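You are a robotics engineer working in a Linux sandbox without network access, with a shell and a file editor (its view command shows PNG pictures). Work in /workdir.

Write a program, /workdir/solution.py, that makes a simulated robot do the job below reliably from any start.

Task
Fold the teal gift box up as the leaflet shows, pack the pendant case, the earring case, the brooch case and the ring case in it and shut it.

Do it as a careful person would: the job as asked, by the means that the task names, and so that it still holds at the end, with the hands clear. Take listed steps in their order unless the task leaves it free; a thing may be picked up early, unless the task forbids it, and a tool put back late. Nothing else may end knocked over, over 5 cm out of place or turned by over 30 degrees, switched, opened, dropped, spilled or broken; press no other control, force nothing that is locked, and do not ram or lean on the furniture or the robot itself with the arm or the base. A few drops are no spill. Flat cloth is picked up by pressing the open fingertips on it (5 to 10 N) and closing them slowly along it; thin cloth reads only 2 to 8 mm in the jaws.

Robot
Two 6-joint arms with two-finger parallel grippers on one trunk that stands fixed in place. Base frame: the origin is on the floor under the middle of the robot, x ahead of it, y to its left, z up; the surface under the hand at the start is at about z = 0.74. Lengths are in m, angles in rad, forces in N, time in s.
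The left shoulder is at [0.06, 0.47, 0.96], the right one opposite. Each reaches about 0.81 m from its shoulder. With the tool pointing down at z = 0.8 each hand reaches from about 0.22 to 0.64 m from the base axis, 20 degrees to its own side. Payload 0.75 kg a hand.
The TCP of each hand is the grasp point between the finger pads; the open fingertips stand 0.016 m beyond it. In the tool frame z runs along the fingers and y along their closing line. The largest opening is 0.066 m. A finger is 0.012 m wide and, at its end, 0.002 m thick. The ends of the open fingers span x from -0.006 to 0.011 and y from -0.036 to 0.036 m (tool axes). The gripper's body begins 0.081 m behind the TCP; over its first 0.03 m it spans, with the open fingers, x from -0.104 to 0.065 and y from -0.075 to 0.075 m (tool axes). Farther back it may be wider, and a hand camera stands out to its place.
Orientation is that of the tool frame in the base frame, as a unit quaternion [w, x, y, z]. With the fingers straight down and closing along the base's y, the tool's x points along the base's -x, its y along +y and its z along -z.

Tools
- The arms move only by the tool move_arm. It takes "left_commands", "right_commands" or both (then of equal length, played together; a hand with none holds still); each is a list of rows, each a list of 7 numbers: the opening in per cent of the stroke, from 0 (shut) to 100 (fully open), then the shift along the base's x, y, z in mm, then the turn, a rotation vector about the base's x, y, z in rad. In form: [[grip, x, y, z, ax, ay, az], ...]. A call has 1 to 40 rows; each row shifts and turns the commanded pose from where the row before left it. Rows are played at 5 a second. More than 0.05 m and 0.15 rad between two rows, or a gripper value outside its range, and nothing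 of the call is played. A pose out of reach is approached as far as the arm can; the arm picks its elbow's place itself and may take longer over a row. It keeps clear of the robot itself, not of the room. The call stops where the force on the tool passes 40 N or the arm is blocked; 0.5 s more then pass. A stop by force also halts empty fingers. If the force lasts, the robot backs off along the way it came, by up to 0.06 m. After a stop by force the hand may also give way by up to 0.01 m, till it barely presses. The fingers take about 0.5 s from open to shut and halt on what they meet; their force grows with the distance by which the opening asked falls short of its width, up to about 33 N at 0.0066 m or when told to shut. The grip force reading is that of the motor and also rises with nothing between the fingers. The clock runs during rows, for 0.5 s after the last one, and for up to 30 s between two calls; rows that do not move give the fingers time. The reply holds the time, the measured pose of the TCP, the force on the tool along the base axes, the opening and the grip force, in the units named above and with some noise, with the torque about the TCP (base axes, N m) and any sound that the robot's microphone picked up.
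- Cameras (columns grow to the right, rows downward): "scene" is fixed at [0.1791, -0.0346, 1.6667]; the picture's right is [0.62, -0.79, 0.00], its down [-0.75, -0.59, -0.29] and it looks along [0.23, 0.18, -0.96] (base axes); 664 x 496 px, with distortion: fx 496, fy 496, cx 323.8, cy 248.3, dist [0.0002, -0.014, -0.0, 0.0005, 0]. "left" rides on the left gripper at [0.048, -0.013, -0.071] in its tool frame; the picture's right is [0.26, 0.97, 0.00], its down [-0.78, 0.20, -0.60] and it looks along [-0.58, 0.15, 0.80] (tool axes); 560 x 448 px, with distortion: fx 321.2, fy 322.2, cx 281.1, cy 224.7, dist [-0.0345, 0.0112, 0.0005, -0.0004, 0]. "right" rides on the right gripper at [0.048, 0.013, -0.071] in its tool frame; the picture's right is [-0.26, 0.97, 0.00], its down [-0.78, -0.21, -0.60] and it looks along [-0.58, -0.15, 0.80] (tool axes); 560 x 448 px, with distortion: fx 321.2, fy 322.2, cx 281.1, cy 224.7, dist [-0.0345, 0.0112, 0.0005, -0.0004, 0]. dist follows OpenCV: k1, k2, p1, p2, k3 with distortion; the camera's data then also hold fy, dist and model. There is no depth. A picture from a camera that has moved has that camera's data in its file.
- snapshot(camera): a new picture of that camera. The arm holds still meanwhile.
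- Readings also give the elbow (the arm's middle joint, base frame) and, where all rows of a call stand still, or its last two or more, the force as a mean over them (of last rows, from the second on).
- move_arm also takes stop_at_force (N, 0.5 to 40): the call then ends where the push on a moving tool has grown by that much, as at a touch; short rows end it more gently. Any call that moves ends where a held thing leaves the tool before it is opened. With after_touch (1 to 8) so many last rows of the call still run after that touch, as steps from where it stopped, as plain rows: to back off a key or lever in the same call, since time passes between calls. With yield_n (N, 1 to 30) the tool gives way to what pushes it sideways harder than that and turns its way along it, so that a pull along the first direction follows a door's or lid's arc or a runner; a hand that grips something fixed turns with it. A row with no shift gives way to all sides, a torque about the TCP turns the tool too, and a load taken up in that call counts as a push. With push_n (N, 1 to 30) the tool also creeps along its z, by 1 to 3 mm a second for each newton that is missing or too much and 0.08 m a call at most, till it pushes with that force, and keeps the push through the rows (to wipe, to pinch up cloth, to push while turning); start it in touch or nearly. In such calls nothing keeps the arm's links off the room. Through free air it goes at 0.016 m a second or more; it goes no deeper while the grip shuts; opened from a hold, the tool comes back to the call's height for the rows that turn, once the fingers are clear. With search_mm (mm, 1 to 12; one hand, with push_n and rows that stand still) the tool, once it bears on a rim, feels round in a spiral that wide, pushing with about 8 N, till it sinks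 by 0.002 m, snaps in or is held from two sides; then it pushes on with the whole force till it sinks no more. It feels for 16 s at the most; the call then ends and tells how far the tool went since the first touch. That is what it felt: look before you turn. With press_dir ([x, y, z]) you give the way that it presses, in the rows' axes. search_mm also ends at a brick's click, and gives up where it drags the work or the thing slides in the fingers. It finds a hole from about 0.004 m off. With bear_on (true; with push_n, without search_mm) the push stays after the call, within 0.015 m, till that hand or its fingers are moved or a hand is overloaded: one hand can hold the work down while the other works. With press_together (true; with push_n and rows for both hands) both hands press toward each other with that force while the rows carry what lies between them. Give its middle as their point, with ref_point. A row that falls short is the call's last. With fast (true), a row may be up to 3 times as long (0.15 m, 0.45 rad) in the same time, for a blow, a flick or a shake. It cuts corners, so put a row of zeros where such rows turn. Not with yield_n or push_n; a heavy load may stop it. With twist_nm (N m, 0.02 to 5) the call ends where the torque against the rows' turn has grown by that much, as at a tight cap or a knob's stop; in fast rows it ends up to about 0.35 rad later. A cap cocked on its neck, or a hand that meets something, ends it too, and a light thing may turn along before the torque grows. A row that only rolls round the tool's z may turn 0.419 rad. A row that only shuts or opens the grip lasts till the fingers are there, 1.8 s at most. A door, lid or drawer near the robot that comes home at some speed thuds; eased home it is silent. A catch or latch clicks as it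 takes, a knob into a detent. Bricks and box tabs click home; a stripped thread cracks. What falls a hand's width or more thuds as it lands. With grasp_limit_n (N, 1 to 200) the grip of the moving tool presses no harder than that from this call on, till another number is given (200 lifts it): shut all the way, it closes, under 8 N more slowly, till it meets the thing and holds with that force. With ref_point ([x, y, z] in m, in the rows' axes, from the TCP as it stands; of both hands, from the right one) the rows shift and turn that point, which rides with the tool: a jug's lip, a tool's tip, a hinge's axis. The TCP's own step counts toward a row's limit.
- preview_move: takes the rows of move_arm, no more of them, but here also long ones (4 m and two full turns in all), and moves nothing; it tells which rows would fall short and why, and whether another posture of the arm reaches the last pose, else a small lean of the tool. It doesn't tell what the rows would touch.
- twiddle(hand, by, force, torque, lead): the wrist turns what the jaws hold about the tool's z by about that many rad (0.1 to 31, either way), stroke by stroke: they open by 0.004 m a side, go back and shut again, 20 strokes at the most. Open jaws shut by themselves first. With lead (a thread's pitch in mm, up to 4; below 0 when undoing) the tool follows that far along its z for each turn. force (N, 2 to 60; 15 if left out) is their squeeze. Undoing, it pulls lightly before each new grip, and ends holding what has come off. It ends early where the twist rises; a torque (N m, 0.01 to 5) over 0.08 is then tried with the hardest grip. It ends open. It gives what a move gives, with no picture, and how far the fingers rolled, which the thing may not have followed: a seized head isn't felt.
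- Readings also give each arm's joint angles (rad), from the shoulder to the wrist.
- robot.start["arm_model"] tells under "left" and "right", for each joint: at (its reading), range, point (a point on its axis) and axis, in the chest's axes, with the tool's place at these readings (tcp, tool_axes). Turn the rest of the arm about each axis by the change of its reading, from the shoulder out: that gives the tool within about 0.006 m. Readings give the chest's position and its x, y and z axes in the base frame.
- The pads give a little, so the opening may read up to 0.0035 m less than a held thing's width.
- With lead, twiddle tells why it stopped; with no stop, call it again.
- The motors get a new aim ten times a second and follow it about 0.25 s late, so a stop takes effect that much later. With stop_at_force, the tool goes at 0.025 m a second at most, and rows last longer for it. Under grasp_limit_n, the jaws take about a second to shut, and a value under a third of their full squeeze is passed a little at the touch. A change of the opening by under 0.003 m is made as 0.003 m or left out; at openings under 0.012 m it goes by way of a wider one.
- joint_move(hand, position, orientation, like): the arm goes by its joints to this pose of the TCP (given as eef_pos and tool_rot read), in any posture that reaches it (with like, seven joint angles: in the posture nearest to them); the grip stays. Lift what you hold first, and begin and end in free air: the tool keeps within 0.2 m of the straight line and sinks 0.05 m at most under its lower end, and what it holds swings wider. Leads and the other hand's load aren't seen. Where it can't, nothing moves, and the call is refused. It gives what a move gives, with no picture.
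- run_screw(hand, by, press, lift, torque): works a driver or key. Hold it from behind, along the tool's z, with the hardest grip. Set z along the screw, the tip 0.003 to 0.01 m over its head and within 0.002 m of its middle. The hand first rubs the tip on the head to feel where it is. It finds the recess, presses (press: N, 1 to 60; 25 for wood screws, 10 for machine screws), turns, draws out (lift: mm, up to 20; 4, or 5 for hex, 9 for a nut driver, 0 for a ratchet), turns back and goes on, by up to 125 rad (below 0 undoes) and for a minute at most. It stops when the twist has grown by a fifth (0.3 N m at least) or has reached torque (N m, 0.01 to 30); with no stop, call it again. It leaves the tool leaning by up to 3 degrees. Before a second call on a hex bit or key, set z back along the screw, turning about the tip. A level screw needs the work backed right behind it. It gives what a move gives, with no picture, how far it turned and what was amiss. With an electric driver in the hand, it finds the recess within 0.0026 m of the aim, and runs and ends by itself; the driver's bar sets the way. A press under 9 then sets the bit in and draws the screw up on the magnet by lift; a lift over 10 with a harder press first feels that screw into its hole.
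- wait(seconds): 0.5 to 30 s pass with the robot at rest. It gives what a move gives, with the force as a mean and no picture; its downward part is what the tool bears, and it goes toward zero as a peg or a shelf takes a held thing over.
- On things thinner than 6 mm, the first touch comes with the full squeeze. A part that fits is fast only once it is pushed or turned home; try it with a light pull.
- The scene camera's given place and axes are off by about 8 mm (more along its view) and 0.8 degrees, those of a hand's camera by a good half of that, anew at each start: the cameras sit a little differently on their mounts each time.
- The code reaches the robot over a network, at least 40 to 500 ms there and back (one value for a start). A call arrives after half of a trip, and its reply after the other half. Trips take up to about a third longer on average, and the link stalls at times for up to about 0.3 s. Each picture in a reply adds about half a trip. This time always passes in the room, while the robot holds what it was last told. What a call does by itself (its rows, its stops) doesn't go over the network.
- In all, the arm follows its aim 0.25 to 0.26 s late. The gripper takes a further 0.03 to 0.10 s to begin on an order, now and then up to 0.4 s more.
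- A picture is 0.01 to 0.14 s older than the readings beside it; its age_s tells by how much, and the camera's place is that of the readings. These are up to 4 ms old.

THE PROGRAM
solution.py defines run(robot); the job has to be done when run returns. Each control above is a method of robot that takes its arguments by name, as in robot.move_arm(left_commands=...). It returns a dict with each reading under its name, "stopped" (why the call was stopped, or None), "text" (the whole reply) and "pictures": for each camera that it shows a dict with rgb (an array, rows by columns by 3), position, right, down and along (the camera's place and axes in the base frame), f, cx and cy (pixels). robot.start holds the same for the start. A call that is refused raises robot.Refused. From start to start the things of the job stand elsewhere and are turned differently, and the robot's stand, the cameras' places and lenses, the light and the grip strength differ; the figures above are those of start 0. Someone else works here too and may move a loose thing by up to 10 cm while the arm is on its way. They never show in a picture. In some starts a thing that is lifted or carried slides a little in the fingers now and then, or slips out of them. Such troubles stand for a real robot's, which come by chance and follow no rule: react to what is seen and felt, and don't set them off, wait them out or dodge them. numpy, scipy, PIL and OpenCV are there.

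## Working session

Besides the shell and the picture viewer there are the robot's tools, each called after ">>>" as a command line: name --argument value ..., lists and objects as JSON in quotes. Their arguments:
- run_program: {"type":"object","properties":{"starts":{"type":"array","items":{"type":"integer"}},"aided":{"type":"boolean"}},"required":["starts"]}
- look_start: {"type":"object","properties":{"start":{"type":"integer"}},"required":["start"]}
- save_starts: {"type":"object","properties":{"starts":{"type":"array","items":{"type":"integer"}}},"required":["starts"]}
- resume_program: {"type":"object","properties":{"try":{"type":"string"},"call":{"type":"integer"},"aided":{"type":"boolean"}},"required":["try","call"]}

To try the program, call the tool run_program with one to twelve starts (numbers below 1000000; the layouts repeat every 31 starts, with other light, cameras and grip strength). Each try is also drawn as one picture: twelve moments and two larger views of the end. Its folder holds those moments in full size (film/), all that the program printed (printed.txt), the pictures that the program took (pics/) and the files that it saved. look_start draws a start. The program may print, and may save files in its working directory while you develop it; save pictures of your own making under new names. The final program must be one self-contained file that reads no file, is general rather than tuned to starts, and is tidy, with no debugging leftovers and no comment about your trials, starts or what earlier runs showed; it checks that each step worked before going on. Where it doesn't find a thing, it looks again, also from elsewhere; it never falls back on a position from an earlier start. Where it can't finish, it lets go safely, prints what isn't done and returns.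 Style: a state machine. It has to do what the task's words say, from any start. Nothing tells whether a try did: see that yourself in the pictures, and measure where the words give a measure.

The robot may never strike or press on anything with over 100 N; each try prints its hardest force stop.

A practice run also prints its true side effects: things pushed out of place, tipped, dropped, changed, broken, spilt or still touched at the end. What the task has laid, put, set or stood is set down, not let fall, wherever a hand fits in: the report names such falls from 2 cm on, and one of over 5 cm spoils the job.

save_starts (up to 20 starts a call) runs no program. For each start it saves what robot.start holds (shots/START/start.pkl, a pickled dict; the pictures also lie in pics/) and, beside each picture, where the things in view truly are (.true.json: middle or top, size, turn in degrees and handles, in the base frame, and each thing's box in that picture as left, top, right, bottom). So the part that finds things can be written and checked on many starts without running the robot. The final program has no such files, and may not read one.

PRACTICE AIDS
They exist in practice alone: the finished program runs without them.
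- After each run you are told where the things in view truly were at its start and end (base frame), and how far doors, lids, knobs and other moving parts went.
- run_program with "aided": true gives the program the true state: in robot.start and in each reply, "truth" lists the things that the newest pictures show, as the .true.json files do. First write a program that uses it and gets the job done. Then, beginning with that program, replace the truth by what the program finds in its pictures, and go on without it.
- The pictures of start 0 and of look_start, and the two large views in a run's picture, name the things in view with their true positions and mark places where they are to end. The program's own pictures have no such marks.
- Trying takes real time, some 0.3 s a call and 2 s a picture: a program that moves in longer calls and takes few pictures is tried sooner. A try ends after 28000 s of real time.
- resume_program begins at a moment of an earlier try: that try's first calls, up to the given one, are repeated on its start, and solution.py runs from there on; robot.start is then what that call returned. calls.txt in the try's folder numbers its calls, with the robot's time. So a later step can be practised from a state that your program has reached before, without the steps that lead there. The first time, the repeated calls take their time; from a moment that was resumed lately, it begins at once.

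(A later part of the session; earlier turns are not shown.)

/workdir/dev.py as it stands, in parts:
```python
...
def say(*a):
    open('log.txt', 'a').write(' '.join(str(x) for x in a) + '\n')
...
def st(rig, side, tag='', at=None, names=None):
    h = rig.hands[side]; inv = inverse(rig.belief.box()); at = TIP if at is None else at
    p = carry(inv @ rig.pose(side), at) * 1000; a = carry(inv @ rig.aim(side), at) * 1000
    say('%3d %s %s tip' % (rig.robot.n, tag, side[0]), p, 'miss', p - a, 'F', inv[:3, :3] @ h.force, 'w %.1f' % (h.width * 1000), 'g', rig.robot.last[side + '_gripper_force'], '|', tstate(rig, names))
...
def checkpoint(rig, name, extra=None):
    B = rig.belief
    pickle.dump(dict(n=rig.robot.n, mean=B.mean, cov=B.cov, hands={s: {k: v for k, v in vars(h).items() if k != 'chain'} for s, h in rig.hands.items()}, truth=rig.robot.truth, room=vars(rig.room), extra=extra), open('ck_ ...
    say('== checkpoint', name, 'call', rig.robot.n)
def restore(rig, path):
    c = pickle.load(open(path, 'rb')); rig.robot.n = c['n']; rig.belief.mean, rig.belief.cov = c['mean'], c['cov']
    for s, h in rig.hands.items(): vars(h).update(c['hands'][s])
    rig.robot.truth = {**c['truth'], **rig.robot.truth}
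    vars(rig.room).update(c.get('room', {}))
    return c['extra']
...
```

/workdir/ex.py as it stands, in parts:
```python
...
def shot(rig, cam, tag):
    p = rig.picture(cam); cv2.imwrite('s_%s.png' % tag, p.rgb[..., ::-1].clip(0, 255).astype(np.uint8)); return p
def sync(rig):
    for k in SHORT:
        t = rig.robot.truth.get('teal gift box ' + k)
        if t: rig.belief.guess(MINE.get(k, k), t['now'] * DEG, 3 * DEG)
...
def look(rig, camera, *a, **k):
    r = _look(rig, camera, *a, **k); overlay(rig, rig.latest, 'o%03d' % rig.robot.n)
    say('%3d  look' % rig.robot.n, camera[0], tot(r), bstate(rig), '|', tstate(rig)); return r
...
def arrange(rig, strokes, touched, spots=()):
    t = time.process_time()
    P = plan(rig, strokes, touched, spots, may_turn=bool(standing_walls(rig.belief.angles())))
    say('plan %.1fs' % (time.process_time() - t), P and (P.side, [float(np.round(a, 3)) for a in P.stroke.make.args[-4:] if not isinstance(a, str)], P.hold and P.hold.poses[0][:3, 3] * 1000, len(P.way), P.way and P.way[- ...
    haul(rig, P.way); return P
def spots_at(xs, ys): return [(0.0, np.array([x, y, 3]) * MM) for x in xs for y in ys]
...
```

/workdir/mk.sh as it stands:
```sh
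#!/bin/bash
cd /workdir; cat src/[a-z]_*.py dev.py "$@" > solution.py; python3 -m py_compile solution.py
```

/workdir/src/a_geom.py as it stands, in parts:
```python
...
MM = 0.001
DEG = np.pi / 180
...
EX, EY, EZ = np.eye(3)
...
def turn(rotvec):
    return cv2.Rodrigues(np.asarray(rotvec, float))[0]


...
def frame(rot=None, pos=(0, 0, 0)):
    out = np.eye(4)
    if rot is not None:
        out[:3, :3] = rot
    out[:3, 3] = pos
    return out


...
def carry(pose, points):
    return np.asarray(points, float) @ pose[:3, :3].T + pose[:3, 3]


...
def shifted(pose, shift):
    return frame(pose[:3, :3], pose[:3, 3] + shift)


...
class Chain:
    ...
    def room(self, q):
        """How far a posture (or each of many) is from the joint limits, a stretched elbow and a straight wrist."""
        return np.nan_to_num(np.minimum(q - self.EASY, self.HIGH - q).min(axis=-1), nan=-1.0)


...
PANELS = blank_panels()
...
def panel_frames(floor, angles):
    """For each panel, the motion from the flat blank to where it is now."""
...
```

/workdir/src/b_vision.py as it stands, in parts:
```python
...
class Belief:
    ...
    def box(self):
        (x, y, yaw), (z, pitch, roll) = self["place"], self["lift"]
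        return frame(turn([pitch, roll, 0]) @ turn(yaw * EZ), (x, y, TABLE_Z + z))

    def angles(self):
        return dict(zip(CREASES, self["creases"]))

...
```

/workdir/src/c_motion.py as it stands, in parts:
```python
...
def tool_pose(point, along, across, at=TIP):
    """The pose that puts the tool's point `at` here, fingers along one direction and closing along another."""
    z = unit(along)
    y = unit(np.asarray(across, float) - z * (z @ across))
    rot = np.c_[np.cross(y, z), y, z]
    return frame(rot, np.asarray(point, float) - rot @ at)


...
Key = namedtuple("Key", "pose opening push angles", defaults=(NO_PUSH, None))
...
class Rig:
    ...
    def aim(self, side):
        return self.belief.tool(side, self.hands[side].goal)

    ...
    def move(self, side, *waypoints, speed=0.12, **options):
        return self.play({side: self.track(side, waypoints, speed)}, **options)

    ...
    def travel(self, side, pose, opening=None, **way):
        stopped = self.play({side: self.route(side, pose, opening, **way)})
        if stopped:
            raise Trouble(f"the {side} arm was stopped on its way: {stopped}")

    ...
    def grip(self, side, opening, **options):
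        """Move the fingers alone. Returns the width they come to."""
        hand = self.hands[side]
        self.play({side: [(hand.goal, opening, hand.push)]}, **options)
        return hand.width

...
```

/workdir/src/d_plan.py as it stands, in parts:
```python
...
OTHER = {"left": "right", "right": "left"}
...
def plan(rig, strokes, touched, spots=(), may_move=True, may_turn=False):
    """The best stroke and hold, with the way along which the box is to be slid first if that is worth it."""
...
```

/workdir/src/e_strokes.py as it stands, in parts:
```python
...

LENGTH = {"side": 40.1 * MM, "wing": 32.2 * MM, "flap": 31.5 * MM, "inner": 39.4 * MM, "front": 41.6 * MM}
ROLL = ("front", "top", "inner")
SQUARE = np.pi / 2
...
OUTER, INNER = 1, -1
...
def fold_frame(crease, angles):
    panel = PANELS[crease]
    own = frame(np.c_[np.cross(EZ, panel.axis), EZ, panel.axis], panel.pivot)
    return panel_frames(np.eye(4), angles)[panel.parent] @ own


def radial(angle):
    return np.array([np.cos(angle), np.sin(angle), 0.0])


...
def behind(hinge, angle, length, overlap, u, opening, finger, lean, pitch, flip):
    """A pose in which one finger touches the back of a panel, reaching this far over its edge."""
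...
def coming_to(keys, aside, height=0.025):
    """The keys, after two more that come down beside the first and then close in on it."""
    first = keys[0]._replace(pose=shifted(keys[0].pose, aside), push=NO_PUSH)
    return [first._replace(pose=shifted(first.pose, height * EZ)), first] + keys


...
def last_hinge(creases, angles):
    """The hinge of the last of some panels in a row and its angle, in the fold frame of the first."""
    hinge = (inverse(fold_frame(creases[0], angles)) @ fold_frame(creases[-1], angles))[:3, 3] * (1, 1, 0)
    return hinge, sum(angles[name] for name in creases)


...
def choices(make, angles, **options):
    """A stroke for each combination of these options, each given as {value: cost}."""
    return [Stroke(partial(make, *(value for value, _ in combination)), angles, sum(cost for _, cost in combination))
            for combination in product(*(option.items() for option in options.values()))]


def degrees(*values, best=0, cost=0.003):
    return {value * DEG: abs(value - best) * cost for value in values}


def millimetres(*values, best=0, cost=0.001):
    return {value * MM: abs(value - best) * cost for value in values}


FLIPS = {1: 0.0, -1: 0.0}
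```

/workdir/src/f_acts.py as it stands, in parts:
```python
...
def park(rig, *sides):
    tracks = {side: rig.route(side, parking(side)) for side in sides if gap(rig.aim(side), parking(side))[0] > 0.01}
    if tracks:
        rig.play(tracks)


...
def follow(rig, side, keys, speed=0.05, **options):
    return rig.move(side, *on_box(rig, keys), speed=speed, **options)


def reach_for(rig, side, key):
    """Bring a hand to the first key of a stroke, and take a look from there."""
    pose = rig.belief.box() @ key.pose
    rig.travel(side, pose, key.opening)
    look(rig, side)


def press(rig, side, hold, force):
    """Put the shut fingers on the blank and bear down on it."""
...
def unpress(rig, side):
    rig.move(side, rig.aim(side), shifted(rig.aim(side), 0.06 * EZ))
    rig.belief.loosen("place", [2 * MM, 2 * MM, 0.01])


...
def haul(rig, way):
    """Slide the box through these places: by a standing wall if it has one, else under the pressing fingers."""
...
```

```bash
cd /workdir && cat L; ./L 200
```

```text
#!/bin/bash
d=$(ls -d /workdir/runs/*/ | tail -1); echo $d; cat $d/log.txt | sed 's/ look \(.\) \([0-9/FAIL]*\) box \([^ ]* [^ ]* [^ ]*\).*|/ look \1 \2 \3 |/' | cut -c1-${1:-200}
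/workdir/runs/038_start14/
257 up r tip [ -0.2 -68.   77.8] miss [ 0.2 -1.  -3.4] F [-1.7 -1.9 -2.9] w 29.7 g 0.0 | box 401 63 741 y-26 t0 Ls 88 Rs 88 LF 90 RF 80? LB 81 RB 81 fr 89 top 81 in 98
258 off r tip [ -0.  -67.6  78.8] miss [ 0.3 -0.7 -2.4] F [ 0.5  1.3 -2.3] w 29.7 g 0.1 | box 401 63 741 y-27 t0 Ls 88 Rs 88 LF 90 RF 80? LB 81 RB 81 fr 89 top 81 in 98
259  look r 36/51 398 60 y-27.0 | box 401 63 741 y-27 t0 Ls 88 Rs 88 LF 90 RF 80? LB 81 RB 81 fr 89 top 81 in 98
260  look l 85/86 399 60 y-27.0 | box 401 63 741 y-27 t0 Ls 88 Rs 88 LF 90? RF 80? LB 81 RB 81 fr 89 top 81 in 98
== checkpoint latched call 260
plan 0.1s ('left', [0.0, 0.0, 1.0], None, 0, [])
263  look l 36/40 400 60 y-27.1 | box 401 63 741 y-27 t0 Ls 88 Rs 88 LF 90? RF 80? LB 81 RB 81 fr 89? top 81? in 98
265 shut l tip [-87.5 179.8   2.5] miss [0.4 0.8 0.4] F [-6.7 -0.1 19.3] w 48.2 g 9.7 | box 401 62 742 y-27 t0 Ls 88 Rs 88 LF 90? RF 80? LB 81 RB 81 fr 89? top 81? in 98
266 up l tip [-84.  179.7  14.5] miss [-1.4  0.8 -0.1] F [-9.6  0.5 17.7] w 41.7 g 7.6 | box 401 62 742 y-27 t0 Ls 88 Rs 88 LF 90? RF 80? LB 81 RB 81 fr 89? top 81? in 98 Lw 47
268  look l 31/34 405 57 y-27.4 | box 407 59 742 y-27 t0 Ls 88 Rs 88 LF 90? RF 80? LB 81 RB 81 fr 89? top 81? in 98 Lw 20 flap 1
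plan 2.6s ('left', [-0.015, 0.559, 0.0, 1.0], array([ 52.6, 147.3,  18.7]), 9, array([300.4,  71.7, -97.4]))
270  look l 67/72 406 56 y-27.2 | box 407 59 742 y-27 t0 Ls 88 Rs 88 LF 90? RF 80? LB 81 RB 81 fr 89 top 81 in 98 Lw 20 flap 1?
276  look l 66/70 300 74 y-97.5 | box 300 77 742 y-97 t0 Ls 88 Rs 88 LF 90? RF 80? LB 81 RB 81 fr 89 top 81 in 98 Lw 20 flap 1?
279 hold r tip [ 49.7 146.1   3.4] miss [ 3.8 -0.5 -0.3] F [ 7.  -2.9 15.5] w 0.0 g 25.8 | box 300 77 742 y-97 t0 Ls 88 Rs 88 LF 90? RF 80? LB 81 RB 81 fr 89? top 81? in 98? Lw 20 flap 1
281  look l 52/53 301 74 y-97.5 | box 300 78 742 y-97 t0 Ls 88 Rs 88 LF 90? RF 80? LB 81 RB 81 fr 89? top 81? in 98? Lw 20 Rw 0 flap 1
282 down l tip [-101.   164.6   10. ] miss [-0.   0.6 -0.1] F [-3.3 -7.2  4.1] w 30.2 g 0.0 | box 300 78 742 y-97 t0 Ls 88 Rs 88 LF 90? RF 80? LB 81 RB 81 fr 89? top 81? in 98? Lw 20 Rw 0 flap 1
283 to 52 l tip [-85.9 165.4  21.9] miss [-2.2  1.4 -3.2] F [-4.7 -0.2 -5.6] w 30.8 g 2.2 | box 300 78 742 y-97 t0 Ls 88 Rs 88 LF 90? RF 80? LB 81 RB 81 fr 89? top 81? in 98? Lw 45 Rw 0 flap 1
284 to 138 l tip [-57.6 164.7  25.5] miss [-4.9  0.7 -0.8] F [-6.7 -4.3  6. ] w 30.5 g 1.0 | box 300 77 742 y-97 t0 Ls 88 Rs 88 LF 90? RF 80? LB 81 RB 81 fr 89? top 81? in 98? Lw 132 Rw 1 flap 1
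285 to 170 l tip [-51.1 165.   14.7] miss [-4.8  1.  -1. ] F [-7.8 -8.1  8.7] w 30.2 g 0.2 | box 300 77 742 y-97 t0 Ls 88 Rs 88 LF 90? RF 80? LB 81 RB 81 fr 89? top 81? in 98? Lw 172 Rw 1 flap 1
286 back l tip [-73.7 164.8  32. ] miss [-0.7  0.8 -0.5] F [ 2.8  5.8 -3.4] w 30.2 g 0.1 | box 300 78 742 y-97 t0 Ls 88 Rs 88 LF 90? RF 80? LB 81 RB 81 fr 89? top 81? in 98? Lw 91 Rw 1 flap 1
288  look l 79/81 302 75 y-97.6 | box 300 78 742 y-97 t0 Ls 88 Rs 88 LF 90? RF 80? LB 81 RB 81 fr 89? top 81? in 98? Lw 90 Rw 1 flap 1
== checkpoint left_wing call 289
plan 0.7s ('left', [0.0, 0.0, 1.0], None, 11, array([451.7,  30.4,  12.4]))
292  look r 61/62 297 77 y-97.6 | box 300 79 742 y-97 t0 Ls 88 Rs 88 LF 90? RF 80? LB 81 RB 81 fr 89 top 81 in 98? Lw 90? Rw 1 flap 1?
298  look r 58/58 390 30 y-28.0 | box 393 35 742 y-27 t0 Ls 88 Rs 88 LF 90? RF 80? LB 81 RB 81 fr 89 top 81 in 98? Lw 90? Rw 1 flap 1?
301  look l 113/152 391 29 y-27.7 | box 393 35 742 y-27 t0 Ls 88 Rs 88? LF 90 RF 80? LB 81 RB 81 fr 89 top 81 in 98 Lw 90 Rw 1? flap 1?
307  look l 101/142 449 31 y12.3 | box 450 36 742 y13 t0 Ls 88 Rs 88? LF 90 RF 80? LB 81 RB 81 fr 89 top 81 in 98 Lw 90 Rw 1? flap 1?
309  look l FAIL 449 31 y12.3 | box 450 36 742 y13 t0 Ls 88? Rs 88 LF 90? RF 90 LB 81 RB 81 fr 89? top 81? in 98? Lw 90 Rw 1 flap 1
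311 shut l tip [ 90.6 180.6   3. ] miss [2.7 1.6 0.8] F [ 4.9 -0.6  5.8] w 45.1 g 8.0 | box 448 35 742 y13 t0 Ls 88? Rs 88 LF 90? RF 90 LB 81 RB 81 fr 89? top 81? in 98? Lw 90 Rw 1 flap 1
312 up l tip [ 78.3 182.6   8. ] miss [-4.2  3.5 -6.6] F [ 1.3 -2.   0. ] w 0.0 g 12.1 | box 446 36 742 y13 t0 Ls 88 Rs 88 LF 90? RF 90? LB 81 RB 81 fr 89? top 81? in 98? Lw 90 Rw 10 flap 1
314  look l 82/111 439 27 y13.5 | box 439 31 742 y14 t0 Ls 88? Rs 88 LF 90? RF 90 LB 81 RB 81 fr 89? top 81? in 98? Lw 90 Rw 10 flap 1
plan 14.7s ('left', [0.0, 0.559, 0.0, 1.0], array([-48.5, 152.6,  21.1]), 3, array([423.8, -17.7,  43.5]))
316  look r 133/140 438 27 y13.5 | box 439 31 742 y14 t0 Ls 88 Rs 88? LF 90? RF 90? LB 81 RB 81 fr 89 top 81 in 98 Lw 90? Rw 10 flap 1
322  look r 86/88 420 -17 y43.6 | box 419 -12 742 y44 t0 Ls 88 Rs 88? LF 90? RF 90 LB 81 RB 81 fr 89 top 81 in 98 Lw 90? Rw 10 flap 1?
324 hold r tip [-47.6 150.9   4.8] miss [ 0.  -3.1  0. ] F [-1.5 -2.3 17.6] w 0.0 g 25.5 | box 419 -12 742 y44 t0 Ls 88 Rs 88 LF 90? RF 90? LB 81 RB 81 fr 89? top 81? in 98 Lw 90 Rw 10 flap 1
326  look l 126/157 419 -16 y43.5 | box 419 -12 742 y44 t0 Ls 88 Rs 88 LF 90? RF 90? LB 81 RB 81 fr 89? top 81? in 98 Lw 90 Rw 10 flap 1
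330 down l tip [104.6 177.7  10. ] miss [-1.  -1.3  0.6] F [ 1.9 -6.2 -2.4] w 30.0 g 0.1 | box 419 -12 742 y44 t0 Ls 88 Rs 88 LF 90? RF 90? LB 81 RB 81 fr 89? top 81? in 98 Lw 90 Rw 10 flap 1
331 to 42 l tip [ 94.6 177.6  21.9] miss [ 7.4 -1.4  0.7] F [10.2 -2.5 -4.4] w 31.1 g 3.6 | box 419 -12 742 y44 t0 Ls 88 Rs 88 LF 90? RF 90? LB 81 RB 81 fr 89? top 81? in 98 Lw 90 Rw 32 flap 1
332 to 138 l tip [ 50.3 177.2  27.2] miss [-2.2 -1.8  1. ] F [ 2.3 -3.7  5.8] w 30.0 g 0.0 | box 419 -12 742 y44 t0 Ls 88 Rs 88 LF 90? RF 90? LB 81 RB 81 fr 89? top 81? in 98 Lw 90 Rw 141 flap 1
333 to 170 l tip [ 44.7 178.   15.2] miss [-1.6 -1.  -0.4] F [ 1.  -3.4  5.8] w 29.7 g 0.1 | box 419 -12 742 y44 t0 Ls 88 Rs 88 LF 90? RF 90? LB 81 RB 81 fr 89? top 81? in 98 Lw 90 Rw 172 flap 1
334 back l tip [ 76.6 179.8  29.3] miss [-0.3  0.8 -2. ] F [-1.3  4.9  1.3] w 30.0 g 0.0 | box 419 -12 742 y44 t0 Ls 88 Rs 88 LF 90? RF 90? LB 81 RB 81 fr 89? top 81? in 98 Lw 90 Rw 90 flap 1
336  look l 152/178 419 -16 y43.4 | box 419 -12 742 y44 t0 Ls 88 Rs 88 LF 90? RF 90? LB 81 RB 81 fr 89? top 81? in 98 Lw 90 Rw 90 flap 1
== checkpoint right_wing call 337
plan 0.1s ('left', [0.015, 0.0, 1.0], None, 0, [])
340  look l 44/44 419 -15 y43.9 | box 419 -12 742 y44 t0 Ls 88 Rs 88 LF 90? RF 90? LB 81 RB 81 fr 89? top 81? in 98? Lw 90 Rw 90 flap 1
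342 shut l tip [ 14.4 237.    1. ] miss [-0.6  1.1 -0.6] F [ 2.8  7.3 19.1] w 48.4 g 9.6 | box 418 -12 742 y44 t0 Ls 88 Rs 88 LF 90? RF 90? LB 81 RB 81 fr 89? top 81? in 98? Lw 90 Rw 90 flap 1
343 up l tip [ 14.2 232.7  13.4] miss [-0.8  2.1 -0.5] F [ 1.2  8.6 19.8] w 43.1 g 7.8 | box 418 -12 742 y44 t0 Ls 88 Rs 88 LF 90? RF 90? LB 81 RB 81 fr 89? top 81? in 98? Lw 90 Rw 90 flap 50
345  look l 43/43 421 -18 y44.1 | box 421 -16 742 y44 t0 Ls 88 Rs 88 LF 90? RF 90? LB 81 RB 81 fr 89? top 81? in 98? Lw 90 Rw 90 flap 21
plan 15.3s ('left', [0.015, 0.384, 0.262, 1.0], array([-32.3, 116.1,  18.4]), 2, array([435.6, -48.1,  24.1]))
348  look r 102/113 420 -19 y44.1 | box 421 -16 742 y44 t0 Ls 88 Rs 88 LF 90? RF 90? LB 81 RB 81 fr 89 top 81 in 98 Lw 90 Rw 90? flap 21?
354  look r 165/177 433 -45 y24.7 | box 434 -41 742 y25 t0 Ls 88 Rs 88 LF 90? RF 90? LB 81 RB 81 fr 89 top 81 in 98 Lw 90 Rw 90? flap 21?
357 hold r tip [-28.3 123.1   5.1] miss [-0.6 -1.   0.4] F [-8.6 -6.  16.2] w 0.0 g 25.4 | box 434 -39 742 y25 t0 Ls 88 Rs 88 LF 90? RF 90? LB 81 RB 81 fr 89? top 81? in 98 Lw 90 Rw 90 flap 21
359  look l 32/34 434 -43 y24.7 | box 434 -39 742 y25 t0 Ls 88 Rs 88 LF 90? RF 90? LB 81 RB 81 fr 89? top 81? in 98 Lw 90 Rw 90 flap 21
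363 down l tip [ 13.  250.3  10.8] miss [-2.   0.4  1.1] F [ 2.4 -3.5 -3.7] w 29.7 g 0.1 | box 434 -39 742 y25 t0 Ls 88 Rs 88 LF 90? RF 90? LB 81 RB 81 fr 89? top 81? in 98 Lw 90 Rw 90 flap 21
364 to 53 l tip [ 14.3 233.7  25.8] miss [-0.7  1.   1.7] F [ 0.5  7.7 -2.8] w 30.5 g 2.5 | box 434 -39 742 y25 t0 Ls 88 Rs 88 LF 90? RF 90? LB 81 RB 81 fr 89? top 81? in 98 Lw 90 Rw 90 flap 51
365 to 138 l tip [ 14.1 198.9  26.4] miss [-0.9 -1.4  1.3] F [-1.7  5.5  5.9] w 29.7 g 0.1 | box 434 -39 742 y25 t0 Ls 88 Rs 88 LF 90? RF 90? LB 81 RB 81 fr 89? top 81? in 98 Lw 90 Rw 90 flap 136
366 to 170 l tip [ 14.2 192.   14.4] miss [-0.8 -1.8  0.1] F [-3.8  3.3  6.5] w 29.4 g 0.1 | box 434 -39 742 y25 t0 Ls 88 Rs 88 LF 90? RF 90? LB 81 RB 81 fr 89? top 81? in 98 Lw 90 Rw 90 flap 170
367 back l tip [ 13.  222.8  30.4] miss [-2.  -1.6  0.6] F [ 2.6 -4.4 -3.6] w 29.7 g 0.1 | box 434 -39 742 y25 t0 Ls 88 Rs 88 LF 90? RF 90? LB 81 RB 81 fr 89? top 81? in 98 Lw 90 Rw 90 flap 89
369  look l 97/102 435 -43 y24.5 | box 434 -39 742 y25 t0 Ls 88 Rs 88 LF 90? RF 90? LB 81 RB 81 fr 89? top 81? in 98 Lw 90 Rw 90 flap 89
== checkpoint flap call 370
372  look s 319/366 435 -42 y24.5 | box 434 -39 742 y25 t0 Ls 88 Rs 88? LF 90? RF 90? LB 81? RB 81? fr 89? top 81 in 98? Lw 90 Rw 90 flap 89
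```

View /workdir/runs/038_start14/film.png

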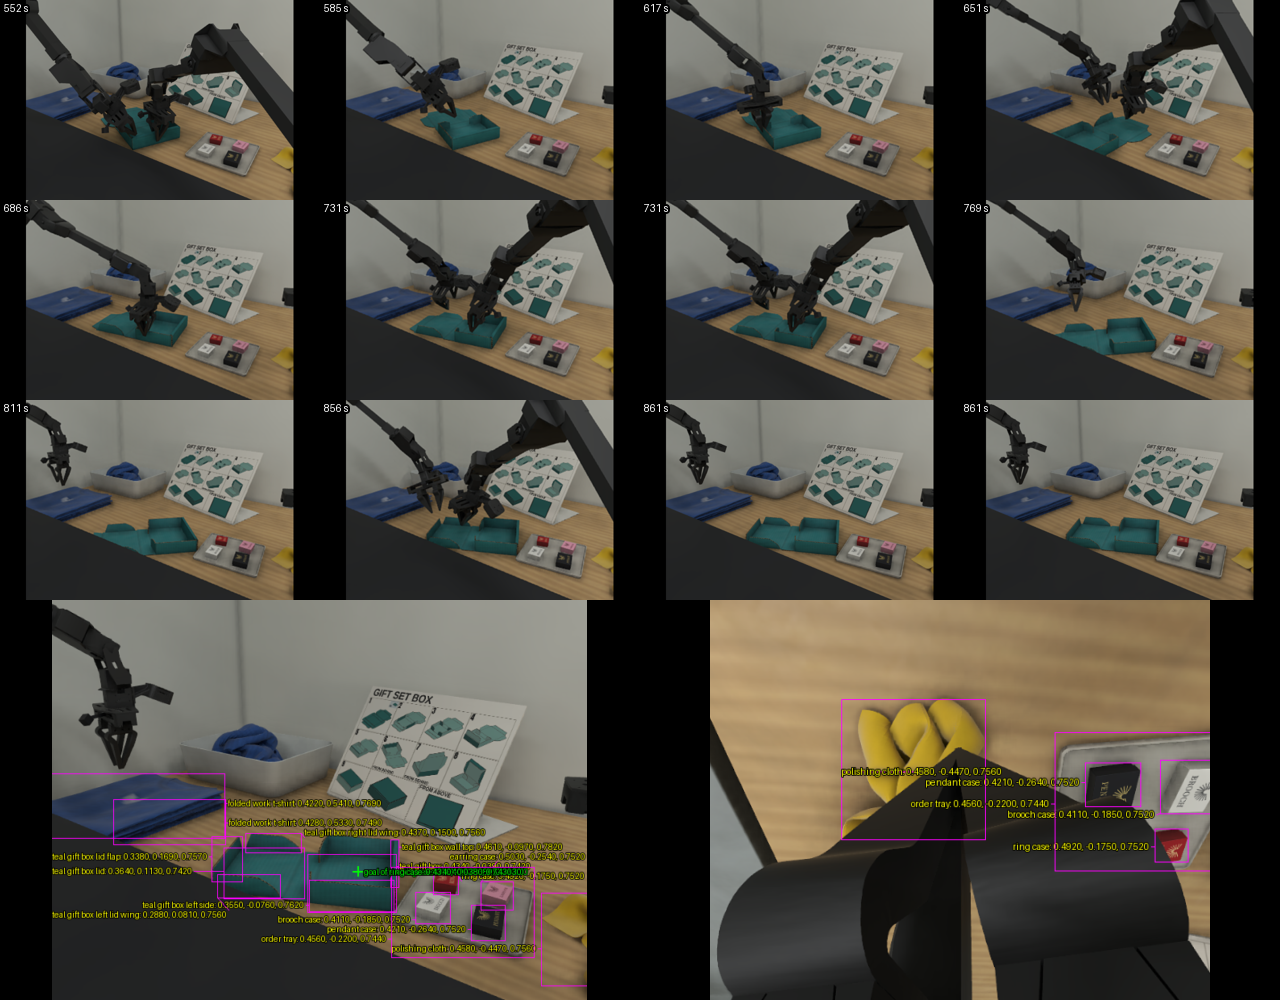

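```bash
cd /workdir && cat src/b_vision.py; cat dry.py tv.py
```

```text
# ---------------------------------------------------------------- pictures

class Picture:
    """A picture with the lens distortion taken out, and the arm's joints when it was taken."""

    def __init__(self, camera, data, joints, openings):
        self.camera, self.joints, self.openings = camera, joints, openings
        self.focal = np.array([data["f"], data.get("fy", data["f"])])
        self.centre = np.array([data["cx"], data["cy"]])
        axes = Rotation.from_matrix(np.array([data["right"], data["down"], data["along"]], float).T)
        self.given = frame(axes.as_matrix(), data["position"])
        lens = np.array([[self.focal[0], 0, self.centre[0]], [0, self.focal[1], self.centre[1]], [0, 0, 1]])
        self.height, self.width = data["rgb"].shape[:2]
        maps = cv2.initUndistortRectifyMap(lens, np.array(data.get("dist", np.zeros(5)), float), None, lens,
                                           (self.width, self.height), cv2.CV_32FC1)
        rgb = cv2.remap(np.asarray(data["rgb"], np.float32), *maps, cv2.INTER_LINEAR, borderMode=cv2.BORDER_REPLICATE)
        self.rgb = cv2.GaussianBlur(rgb, (0, 0), 0.7)
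        red, green, blue = np.moveaxis(self.rgb, 2, 0)
        self.teal = green - 1.1 * red - np.maximum(0, blue - 1.15 * green)
        self.is_teal = (green > 1.45 * red + 4) & (green > 0.78 * blue) & (blue > 0.6 * green)

    def pixels(self, pose, points):
        """Where points fall in the picture from this camera pose, and their depths."""
        local = carry(inverse(pose), points)
        return local[:, :2] / np.maximum(local[:, 2:], 1e-3) * self.focal + self.centre, local[:, 2]

    def rays(self, pose, pixels):
        """Directions through pixels, scaled to a depth of one."""
        return np.c_[(pixels - self.centre) / self.focal, np.ones(len(pixels))] @ pose[:3, :3].T

    def inside(self, pixels, margin=3):
        return ((pixels > margin) & (pixels < (self.width - 1 - margin, self.height - 1 - margin))).all(axis=1)

    def at(self, image, pixels):
        index = np.clip(np.round(pixels), 0, (self.width - 1, self.height - 1)).astype(int)
        return image[index[..., 1], index[..., 0]]

    def slopes(self, pose, points, across):
        """How far each point's pixel moves along `across` per metre that the point moves."""
        local = carry(inverse(pose), points)
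        weighed = across * self.focal / local[:, 2:]
        return np.c_[weighed, -(weighed * local[:, :2]).sum(axis=1) / local[:, 2]] @ pose[:3, :3].T

    def falling_edges(self, image, pixels, across, reach, least):
        """Where the image falls most steeply along `across`, near each pixel, and if it does at all."""
        steps = np.arange(-np.ceil(reach.max()) - 1.5, np.ceil(reach.max()) + 1.6, 0.5)
        spots = pixels[:, None] + steps[None, :, None] * across[:, None]
        profile = map_coordinates(image, [spots[..., 1], spots[..., 0]], order=1, mode="nearest")
        fall, steps = profile[:, :-4] - profile[:, 4:], steps[2:-2]
        peak = (fall[:, 1:-1] >= fall[:, :-2]) & (fall[:, 1:-1] > fall[:, 2:])
        off = abs(steps[1:-1]) / reach[:, None]
        merit = np.where(peak & (off <= 1), np.sqrt(np.maximum(fall[:, 1:-1], 0)) * (1 - 0.6 * off), 0)
        best, row = merit.argmax(axis=1) + 1, np.arange(len(pixels))
        before, top, after = fall[row, best - 1], fall[row, best], fall[row, best + 1]
        offset = steps[best] + 0.25 * np.clip((before - after) / np.minimum(before - 2 * top + after, -1e-3), -1, 1)
        return offset, (merit.max(axis=1) > 0) & (top > least)


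# ---------------------------------------------------------------- what is believed of the world

class Belief:
    """A joint estimate of the arms' and cameras' errors and of the box's place and creases."""

    MOUNT = np.array([0.003, 0.003, 0.007] + [0.006] * 3)
    SCENE = np.array([0.01] * 3 + [0.015] * 3)
    COARSE = 6                                 # pixels to one cell of a silhouette
    JITTER = np.array([0.0002] * 3 + [0.001] * 3)
    # Lines on a fingertip's outline: a point, a direction, a length and the way into the finger.
    TIP_LINES = [((1.0, -0.05, 16.0), (1, 0.006, 0), 6, (0, 0.7, -0.7)),
                 ((-1.48, 0.0, 14.0), (-0.346, 0.092, -1), 14, (0.7, 0.7, 0)),
                 ((9.26, 2.24, 14.0), (0.21, 0.41, -1), 14, (-0.7, -0.7, 0))]

    def __init__(self):
        self.chains = {side: Chain(side) for side in ("left", "right")}
        blocks = [("left", Chain.ERRORS), ("right", Chain.ERRORS), ("left camera", self.MOUNT),
                  ("right camera", self.MOUNT), ("scene camera", self.SCENE), ("jitter", self.JITTER),
                  ("place", [0.02, 0.02, 0.1]), ("lift", [1e-4, 3e-4, 3e-4]), ("creases", [1e-3] * len(CREASES))]
        ends = np.cumsum([len(spread) for _, spread in blocks])
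        self.part = {name: np.arange(end - len(spread), end) for (name, spread), end in zip(blocks, ends)}
        self.part.update({name: self.part["creases"][i:i + 1] for i, name in enumerate(CREASES)})
        self.mean = np.zeros(ends[-1])
        self.cov = np.diag(np.concatenate([spread for _, spread in blocks]) ** 2)

    def __getitem__(self, name):
        return self.mean[self.part[name]]

    def angle(self, name):
        return float(self[name][0])

    def spread(self, name):
        return np.sqrt(np.diag(self.cov)[self.part[name]])

    def guess(self, name, value, spread):
        """Forget what was known of one part."""
        index = self.part[name]
        self.cov[index, :] = self.cov[:, index] = 0
        self.mean[index], self.cov[index, index] = value, np.square(spread)

    def loosen(self, name, spread):
        self.cov[self.part[name], self.part[name]] += np.square(spread)

    def box(self):
        (x, y, yaw), (z, pitch, roll) = self["place"], self["lift"]
        return frame(turn([pitch, roll, 0]) @ turn(yaw * EZ), (x, y, TABLE_Z + z))

    def angles(self):
        return dict(zip(CREASES, self["creases"]))

    def frames(self):
        return panel_frames(self.box(), self.angles())

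    def tool(self, side, q):
        return self.chains[side].pose(q, self[side])

    def camera(self, picture):
        pose, side = picture.given, picture.camera
        error, jitter = self[side + " camera"], self["jitter"]
        if side != "scene":
            q = picture.joints[side]
            pose = self.tool(side, q) @ inverse(self.chains[side].pose(q)) @ pose
        return pose @ frame(turn(error[3:] + jitter[3:]), error[:3] + jitter[:3])

    def _twists(self, pose_of, names):
        """How a pose moves with each of these parts: rows of (shift at the origin, turn)."""
        twists, base = np.zeros((len(self.mean), 6)), inverse(pose_of())
        for i in np.concatenate([self.part[name] for name in names]):
            self.mean[i] += 1e-6
            step = (pose_of() @ base - np.eye(4)) / 1e-6
            self.mean[i] -= 1e-6
            twists[i] = (*step[:3, 3], step[2, 1], step[0, 2], step[1, 0])
        return twists

    def hidden_by_robot(self, picture, pose, margin):
        """The pixels that the hands, the arms and the platform may cover."""
        mask, hulls = np.zeros((picture.height, picture.width), np.uint8), [PLATFORM]
        for side, q in picture.joints.items():
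            tool, _, points = self.chains[side].links(q, self[side])
            hulls += [carry(tool, finger_hull(s, picture.openings[side])) for s in (1, -1)]
            if side != picture.camera:
                cube = block(-35, 35, -35, 35, -35, 35)
                hulls += [carry(tool, part) for part in PALM]
                hulls += [np.r_[points[i] + cube, points[i + 1] + cube] for i in (1, 2)]
        for hull in hulls:
            dense = hull[:, None, None] + np.linspace(0, 1, 9)[:, None] * (hull - hull[:, None])[:, :, None]
            pixels, depth = picture.pixels(pose, dense.reshape(-1, 3))
            pixels = pixels[(depth > 0.012) & (abs(pixels) < 9000).all(axis=1)]
            if len(pixels) > 2:
                cv2.fillConvexPoly(mask, cv2.convexHull(pixels.astype(np.int32)), 1)
        return cv2.dilate(mask, np.ones((2 * margin + 1,) * 2, np.uint8)) > 0

    def box_edges(self, picture, hidden):
        """The borders of teal that should show in a picture, and how they move with the estimate."""
        pose, frames = self.camera(picture), self.frames()
        points = np.concatenate([carry(frames[s.panel], s.points) for s in SOLIDS])
        tangents = np.concatenate([s.tangents @ frames[s.panel][:3, :3].T for s in SOLIDS])
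        owners = np.concatenate([[s.panel] * len(s.points) for s in SOLIDS])
        pixels, depth = picture.pixels(pose, points)
        keep = np.flatnonzero((depth > 0.02) & picture.inside(pixels) & ~picture.at(hidden, pixels))
        points, owners, pixels, depth = points[keep], owners[keep], pixels[keep], depth[keep]
        along = picture.pixels(pose, points + MM * tangents[keep])[0] - pixels + 1e-9
        across = unit(along[:, ::-1] * (1, -1))
        (near, behind), (far, ahead) = (cast(frames, pose[:3, 3], picture.rays(pose, pixels + s * across))
                                        for s in (-0.3, 0.3))
        nearest = np.minimum(near, far)
        keep = (behind != ahead) & (abs(nearest - depth) < 2.5 * MM)
        across[ahead] *= -1
        points, owners, pixels, across = points[keep], owners[keep], pixels[keep], across[keep]
        slopes = picture.slopes(pose, points, across)
        screws = np.c_[slopes, np.cross(points, slopes)]
        moving = ["jitter", picture.camera + " camera"] + [picture.camera] * (picture.camera != "scene")
        twists = self._twists(self.box, ["place", "lift"]) - self._twists(lambda: self.camera(picture), moving)
        jacobian = screws @ twists.T
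        for name in CREASES:
            hinge = frames[name]
            axis, pivot = hinge[:3, :3] @ PANELS[name].axis, carry(hinge, PANELS[name].pivot)
            borne = np.isin(owners, [other for other in CREASES if name in hinged_on(other)])
            jacobian[:, self.part[name][0]] = borne * (screws @ np.r_[np.cross(pivot, axis), axis])
        return pixels, across, jacobian, owners

    def tip_edges(self, picture):
        """The outline of the camera's own fingertips, in the form that box_edges gives."""
        side, pose = picture.camera, self.camera(picture)
        tool = self.tool(side, picture.joints[side])
        rows = []
        for s in (1, -1):
            flip, root = np.array([1, s, 1]), s * picture.openings[side] / 2 * EY
            for start, way, length, inward in self.TIP_LINES:
                for step in np.linspace(0, length, 8):
                    point = root + (start + step * unit(way)) * flip * MM
                    rows.append([point, point + unit(way) * flip * MM, point + np.array(inward) * flip * MM])
        points = carry(tool, rows)
        pixels, ahead, within = (picture.pixels(pose, points[:, i])[0] for i in range(3))
        across = unit((ahead - pixels)[:, ::-1] * (1, -1))
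        across *= np.sign(((within - pixels) * across).sum(axis=1))[:, None]
        slopes = picture.slopes(pose, points[:, 0], across)
        twists = self._twists(lambda: self.camera(picture), [side + " camera"])
        return pixels, across, -np.c_[slopes, np.cross(points[:, 0], slopes)] @ twists.T, np.full(len(pixels), "tips")

    def _fit(self, picture, image, edges, least, noise, rounds):
        """Pull the estimate onto the picture's edges. Returns owner and miss, in px, of each edge point."""
        prior, known = self.mean.copy(), np.linalg.inv(self.cov)
        doubt, information = self.cov, known
        for i in range(rounds):
            pixels, across, jacobian, owners = edges()
            if len(pixels) < 8:
                self.mean = prior
                return owners, np.full(len(owners), np.inf)
            sway = np.sqrt(np.einsum("ij,jk,ik->i", jacobian, self.cov, jacobian)) * 0.6 ** i
            sway = np.maximum(sway, np.sqrt(np.einsum("ij,jk,ik->i", jacobian, doubt, jacobian)))
            reach = np.clip(2.5 * sway + 2, 2.5, 35)
            offset, found = picture.falling_edges(image, pixels, across, reach, least)
            step = np.zeros(len(prior))
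            for softness in (0.6, 0.4, 0.25, 0.2):
                miss = (offset - jacobian @ step) / np.maximum(softness * reach, 0.6)
                weight = found / (1 + miss ** 2) ** 1.5 / (noise * np.maximum(1, reach / 6)) ** 2
                information = known + jacobian.T @ (jacobian * weight[:, None])
                step = np.linalg.solve(information, jacobian.T @ (weight * offset) + known @ (prior - self.mean))
            self.mean = self.mean + step
            doubt = np.linalg.inv(information)
        self.cov = (doubt + doubt.T) / 2
        return owners, np.where(found, abs(offset - jacobian @ step), np.inf)

    def fit_tips(self, picture):
        """Learn from the fingertips how the hand's camera sits. Returns the share of them found."""
        self.guess("jitter", 0, self.JITTER)
        light = picture.rgb.max(axis=2)
        finger = np.percentile(light[picture.height // 2:], 20)
        light = 40 * np.log(np.minimum(light, 2.5 * finger + 25) + 10)
        _, miss = self._fit(picture, light, lambda: self.tip_edges(picture), 4, 1.0, 8)
        return np.mean(miss < 1.2)

    def fit_box(self, picture, rounds=8):
        """Learn from the box's edges. Returns for each panel how many edge points fit and were due."""
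        self.guess("jitter", 0, self.JITTER)
        hidden = self.hidden_by_robot(picture, self.camera(picture), 7)
        level = np.median(picture.teal[picture.is_teal]) if picture.is_teal.any() else 30
        owners, miss = self._fit(picture, picture.teal, lambda: self.box_edges(picture, hidden), 0.12 * level, 0.9,
                                 rounds)
        return {name: (int((miss[owners == name] < 1.3).sum()), int((owners == name).sum())) for name in PANELS}

    def outline_score(self, looks, place, angles):
        """How well the blank's silhouette covers the teal of some pictures and nothing else."""
        frames = panel_frames(placed(place), angles)
        corners = np.concatenate([carry(frames[s.panel], s.vertices[len(s.corners):]) for s in SOLIDS])
        score = 0.0
        for picture, pose, evidence in looks:
            pixels = np.clip(picture.pixels(pose, corners)[0], -4000, 4000) * (16 / self.COARSE) - 7
            mask = np.zeros(evidence.shape, np.uint8)
            for polygon in np.split(pixels.astype(np.int32), OUTLINE_ENDS):
                cv2.fillConvexPoly(mask, polygon, 1, shift=4)
            score += cv2.mean(evidence, mask)[0] * cv2.countNonZero(mask)
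        return score

    def search(self, pictures, reach, creases=()):
        """Find a box that is too far from the estimate for its edges to be told apart."""
        looks = []
        for picture in pictures:
            pose = self.camera(picture)
            evidence = np.where(picture.is_teal, 1.0, -1.0) * ~self.hidden_by_robot(picture, pose, 4)
            looks.append((picture, pose, cv2.resize(evidence, None, fx=1 / self.COARSE, fy=1 / self.COARSE,
                                                    interpolation=cv2.INTER_AREA)))

        def score(state):
            return self.outline_score(looks, state[:3], {**self.angles(), **dict(zip(creases, state[3:]))})

        now = np.r_[self["place"], [self.angle(name) for name in creases]]
        steps = np.r_[0.025, 0.025, 15 * DEG, [20 * DEG] * len(creases)]
        counts = np.round(np.array([reach[0], reach[0], reach[1]]) / steps[:3]).astype(int)
        grid = [now + steps * np.r_[cell, np.zeros(len(creases))] for cell in product(*(range(-n, n + 1) for n in counts))]
        ends = []
        for state in sorted(grid, key=score)[-3:]:
            best = score(state)
            for size in (1, 0.5, 0.25, 0.12):
                for _ in range(8):
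                    value, trial = max(((score(state + move), tuple(state + move))
                                        for move in np.r_[np.diag(steps), -np.diag(steps)] * size))
                    if value <= best:
                        break
                    best, state = value, np.array(trial)
            ends.append((best, tuple(state)))
        state = max(ends)[1]
        self.guess("place", state[:3], [0.006, 0.006, 0.04])
        for name, angle in zip(creases, state[3:]):
            self.guess(name, angle, 6 * DEG)

    def try_fit(self, picture, least=0.7):
        """Fit the box's edges, but learn nothing from a picture that does not agree. Returns the counts or None."""
        mean, cov = self.mean.copy(), self.cov.copy()
        counts = self.fit_box(picture)
        good, due = np.sum(list(counts.values()), axis=0)
        if good >= max(25, least * due):
            return counts
        self.mean, self.cov = mean, cov
        return None

    def touched(self, side, q, point, height):
        """Learn that a point of the tool frame was at this height."""
        twists = self._twists(lambda: self.tool(side, q), [side])
        spot = carry(self.tool(side, q), point)
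        row = twists @ np.r_[EZ, np.cross(spot, EZ)]
        gain = self.cov @ row / (row @ self.cov @ row + (0.4 * MM) ** 2)
        self.mean = self.mean + gain * (height - spot[2])
        self.cov = self.cov - np.outer(gain, row @ self.cov)


def find_blank(belief, pictures):
    """The flat blank's place (x, y, yaw) from the teal in some pictures, and how well it fits (0 to 1)."""
    cell = 5 * MM
    xs, ys = np.meshgrid(np.arange(-0.1, 0.95, cell), np.arange(-0.5, 0.8, cell))
    ground = np.c_[xs.ravel(), ys.ravel(), np.full(xs.size, TABLE_Z + CARD)]
    votes, looks = np.zeros(xs.size), np.zeros(xs.size)
    for picture in pictures:
        pose = belief.camera(picture)
        pixels, depth = picture.pixels(pose, ground)
        teal = picture.at(picture.is_teal, pixels)
        dark = picture.at(picture.rgb.max(axis=2), pixels) < 0.45 * np.percentile(picture.rgb.max(axis=2), 75)
        seen = (depth > 0.05) & picture.inside(pixels) & (teal | ~dark)
        seen &= ~picture.at(belief.hidden_by_robot(picture, pose, 4), pixels)
        votes += seen * np.where(teal, 1.0, -1.0)
        looks += seen
    evidence = (votes / np.maximum(looks, 1)).reshape(xs.shape).astype(np.float32)
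    half, best = 58, (-np.inf, None)
    for yaw in np.arange(0, 360, 3) * DEG:
        shape = np.zeros((2 * half + 1,) * 2, np.uint8)
        for solid in SOLIDS:
            corners = solid.corners @ turn(yaw * EZ)[:2, :2].T / cell + half
            cv2.fillConvexPoly(shape, np.round(corners * 16).astype(np.int32), 1, shift=4)
        template = 2.0 * shape - cv2.dilate(shape, np.ones((5, 5), np.uint8))
        match = cv2.matchTemplate(evidence, template.astype(np.float32), cv2.TM_CCORR) / abs(template).sum()
        row, column = np.unravel_index(match.argmax(), match.shape)
        if match[row, column] > best[0]:
            best = match[row, column], np.array([xs[0, column + half], ys[row + half, 0], wrap(yaw)])
    return best[1], best[0]
# dry run of solution.py: the arms follow perfectly, pictures teach nothing
import sys, os, lib, numpy as np, pickle
i = int(sys.argv[1]) if len(sys.argv) > 1 else 14
S = lib.start(i); TR = lib.truth(i)
G = {}; exec(compile(open('/workdir/solution.py').read(), 'solution.py', 'exec'), G)
os.makedirs('/tmp/dry', exist_ok=True); os.chdir('/tmp/dry'); open('log.txt', 'w')
RIG = []
class Robot:
    Refused = RuntimeError; start = S; rows = 0
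    def reply(s, **k):
        r = dict(S); r.update(stopped=None, text='clock', clock=0)
        if not RIG: return r
        for side, h in RIG[-1].hands.items():
            q = h.goal if h.goal is not None else h.q; P = h.chain.pose(q); x, y, z, w = G['Rotation'].from_matrix(P[:3, :3]).as_quat()
            r[side + '_eef_pos'] = P[:3, 3]; r[side + '_tool_rot'] = [w, x, y, z]; r[side + '_joint angles'] = np.insert(q, 2, 0); r[side + '_gripper_width'] = max(h.opening, 0.003)
        return r
    def move_arm(s, **k):
        for c in ('left_commands', 'right_commands'):
            for row in k.get(c, []):
                if np.linalg.norm(row[1:4]) > 50 or np.linalg.norm(row[4:]) > 0.15 or not np.isfinite(row).all(): raise RuntimeError('row too long %s' % row)
        s.rows += max(len(k.get(c, [])) for c in ('left_commands', 'right_commands')); return s.reply()
    def __getattr__(s, n): return lambda **k: s.reply()
init = G['Rig'].__init__
def init2(s, r): init(s, r); RIG.append(s)
G['Rig'].__init__ = init2
def look(rig, camera, *a, **k): rig.latest = rig.picture(camera); return {'floor': (100, 100)}
G['_look'] = look; G['overlay'] = lambda *a, **k: None
G['sync'] = lambda rig: None
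r = Robot(); G['run'](r); print(open('log.txt').read()[-int(sys.argv[2]) if len(sys.argv) > 2 else -1500:]); print('rows', r.rows)
import pickle, time, json, glob
for f in sorted(glob.glob('/workdir/src/[a-z]_*.py')): exec(compile(open(f).read(),f,'exec'))
np.set_printoptions(precision=2,suppress=True,linewidth=200)
def readq(B,r):
    J={}
    for h in ('left','right'):
        w,x,y,z=r[h+'_tool_rot']; J[h]=B.chains[h].joints(frame(Rotation.from_quat([x,y,z,w]).as_matrix(),r[h+'_eef_pos']))
    return J,{h:r[h+'_gripper_width'] for h in J}
class Fake:
    def __init__(s,i=0):
        import lib; s.start=lib.start(i)
def fakerig(x,y,yaw):
    rig=Rig(Fake()); rig.belief.guess('place',(x,y,yaw*DEG),0.001); return rig

def roomrig(i, **ang):
    import lib
    rig=Rig(Fake(i)); T=lib.truth(i); B=rig.belief
    P={c:rig.picture(c,rig.robot.start) for c in ('scene','left','right')}
    pl,sc=find_blank(B,P.values()); B.guess('place',pl,[0.02,0.02,0.06]); B.try_fit(P['scene'])
    rig.room.tray=np.mean([v['centre'][:2] for k,v in T.items() if k.endswith('case')] or [(0.42,-0.2)],axis=0)
    for c in ('left','right','scene'): rig.room.see(B,P[c])
    B.mean[:B.part['left camera'][0]]=0
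    for k,v in ang.items(): B.guess(k.replace('_',' '),v*DEG,0.01)
    return rig
def spots_at(xs, ys): return [(0.0, np.array([x, y, 3]) * MM) for x in xs for y in ys]
def show(P): return P and (P.side, [float(np.round(a, 3)) for a in P.stroke.make.args[-4:] if not isinstance(a, str)], P.hold and P.hold.poses[0][:3, 3] * 1000, len(P.way), P.way and P.way[-1] * (1000, 1000, 1 / DEG))
```

```bash
cd /workdir && cat >> src/e_strokes.py <<'EOF'


def back_keys(wing, along, lean, share, pitch, flip, angles, end=91 * DEG):
    """The fingers take a standing wing by its faces, and raise the lid and the back wall by it."""
    spot = PANELS[wing].pivot * (1, 0, 1) + along * EY + 14 * MM * np.cross(EZ, PANELS[wing].axis)

    def key(angle, over=0.0):
        state = {**angles, "back": angle}
        face = panel_frames(np.eye(4), state)[wing]
        rot = turn((lean + share * (angle - angles["back"])) * EX) @ turn(pitch * EY)
        return Key(tool_pose(carry(face, spot) + over * rot @ EZ, rot @ -EZ, flip * rot @ EX), 0.026, angles=state)

    return [key(angles["back"], 0.04)] + [key(angle) for angle in np.linspace(angles["back"], end, 10)]


def lid_keys(u, lean, pitch, flip, angles):
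    """The shut fingers get behind the lid's edge and carry it over and down."""
    base, keys = fold_frame("back", angles), []
    stages = np.array([(angles["back"], angles["lid"]), (85 * DEG, max(angles["lid"], 15 * DEG)), (85 * DEG, 75 * DEG),
                       (SQUARE, SQUARE)])
    for a, b in zip(stages, stages[1:]):
        for share in np.linspace(0, 1, 6)[bool(keys):]:
            state = {**angles, **dict(zip(("back", "lid"), a + share * (b - a)))}
            hinge, angle = last_hinge(("back", "lid"), state)
            tilt = lean * np.clip((170 * DEG - angle) / (70 * DEG), 0, 1)
            pose = behind(hinge, angle, LENGTH["lid"], 0.018, u, 0.0, INNER, tilt, pitch, flip)
            keys.append(Key(base @ pose, 0.0, base[:3, :3] @ radial(angle + SQUARE) * 2 * bool(keys), state))
    return coming_to(keys, 12 * MM * base[:3, 0])
EOF
sed -i 's/"front": 41.6 \* MM}/"front": 41.6 * MM,\n          "lid": 124.8 * MM}/' src/e_strokes.py
cat > e13.py <<'EOF'
LN = ('bk', 'lid', 'Lw', 'Rw', 'flap', 'LB', 'RB')
def test(rig):
    restore(rig, '/workdir/runs/038_start14/ck_flap.pkl'); B = rig.belief; A = B.angles()
    cv2.imwrite('room.png', cv2.resize((rig.room.heights / 0.13 * 255).astype(np.uint8)[::-1, ::-1], None, fx=3, fy=3, interpolation=0))
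    S = choices(back_keys, A, wing={'left wing': 0, 'right wing': 0}, along=millimetres(165, 185, best=175), lean=degrees(-15, 0, 15), share={0.3: 0.05, 0.5: 0}, pitch=degrees(0), flip=FLIPS)
    P = arrange(rig, S, ['left wing', 'right wing'], spots_at((0, -50, 50), (0, 20)))
    s = P.side; N = 15; press(rig, OTHER[s], P.hold, N)
    reach_for(rig, s, P.stroke.keys[0]); K = P.stroke.make(B.angles())
    follow(rig, s, K[:2]); rig.grip(s, 0.0, grasp_limit_n=8); st(rig, s, 'pinch', names=LN)
    for part in (K[2:5], K[5:8], K[8:]):
        follow(rig, s, [k._replace(opening=0.0) for k in part], 0.06); st(rig, s, 'to %.0f' % (part[-1].angles['back'] / DEG), names=LN)
    follow(rig, s, [k._replace(opening=0.0) for k in K[::-1] if k.angles['back'] > 45 * DEG], 0.08); rig.grip(s, 0.026, grasp_limit_n=200); st(rig, s, 'back', names=LN)
    rig.move(s, rig.aim(s) @ frame(None, (0, 0, -0.05))); st(rig, s, 'off', names=LN); shot(rig, 'scene', 'raised'); sync(rig); look(rig, s)
    unpress(rig, OTHER[s]); park(rig, 'left', 'right'); look(rig, 'scene'); sync(rig)
    checkpoint(rig, 'back')
    A = B.angles()
    S = choices(lid_keys, A, u=millimetres(0, -30, 30), lean=degrees(25, 35, best=30), pitch=degrees(0, -15, 15, -30, 30, cost=0.006), flip=FLIPS)
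    P = plan(rig, S, ['lid', 'flap'], may_turn=True); say(P and (P.side, P.stroke.make.args, P.way)); haul(rig, P.way); s = P.side
    K = P.stroke.make(B.angles()); rig.travel(s, B.box() @ K[0].pose, 0.0, height=0.2)
    checkpoint(rig, 'before')
    for i in range(1, len(K), 2):
        follow(rig, s, K[i:i + 2], 0.05); st(rig, s, 'to %.0f %.0f' % (K[i:i + 2][-1].angles['back'] / DEG, K[i:i + 2][-1].angles['lid'] / DEG), names=LN)
    rig.move(s, Key(rig.aim(s), 0.0, -10 * EZ)); st(rig, s, 'press', names=LN); checkpoint(rig, 'shut')
    rig.move(s, rig.aim(s), shifted(rig.aim(s), 0.01 * EZ), speed=0.02); st(rig, s, 'up', names=LN)
    rig.move(s, shifted(rig.aim(s), 0.1 * EZ)); st(rig, s, 'up', names=LN)
EOF
./mk.sh ex.py e13.py && python3 dry.py 14 100000 | grep -E "plan|Error|File|rows|\('" | cut -c1-250
```

```text
  File "solution.py", line 1467, in run
  File "solution.py", line 1557, in test
  File "solution.py", line 1503, in arrange
AttributeError: 'NoneType' object has no attribute 'way'
plan 4.4s None
  File "solution.py", line 1467, in run
  File "solution.py", line 1557, in test
  File "solution.py", line 1503, in arrange
AttributeError: 'NoneType' object has no attribute 'way'
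rows 0
```

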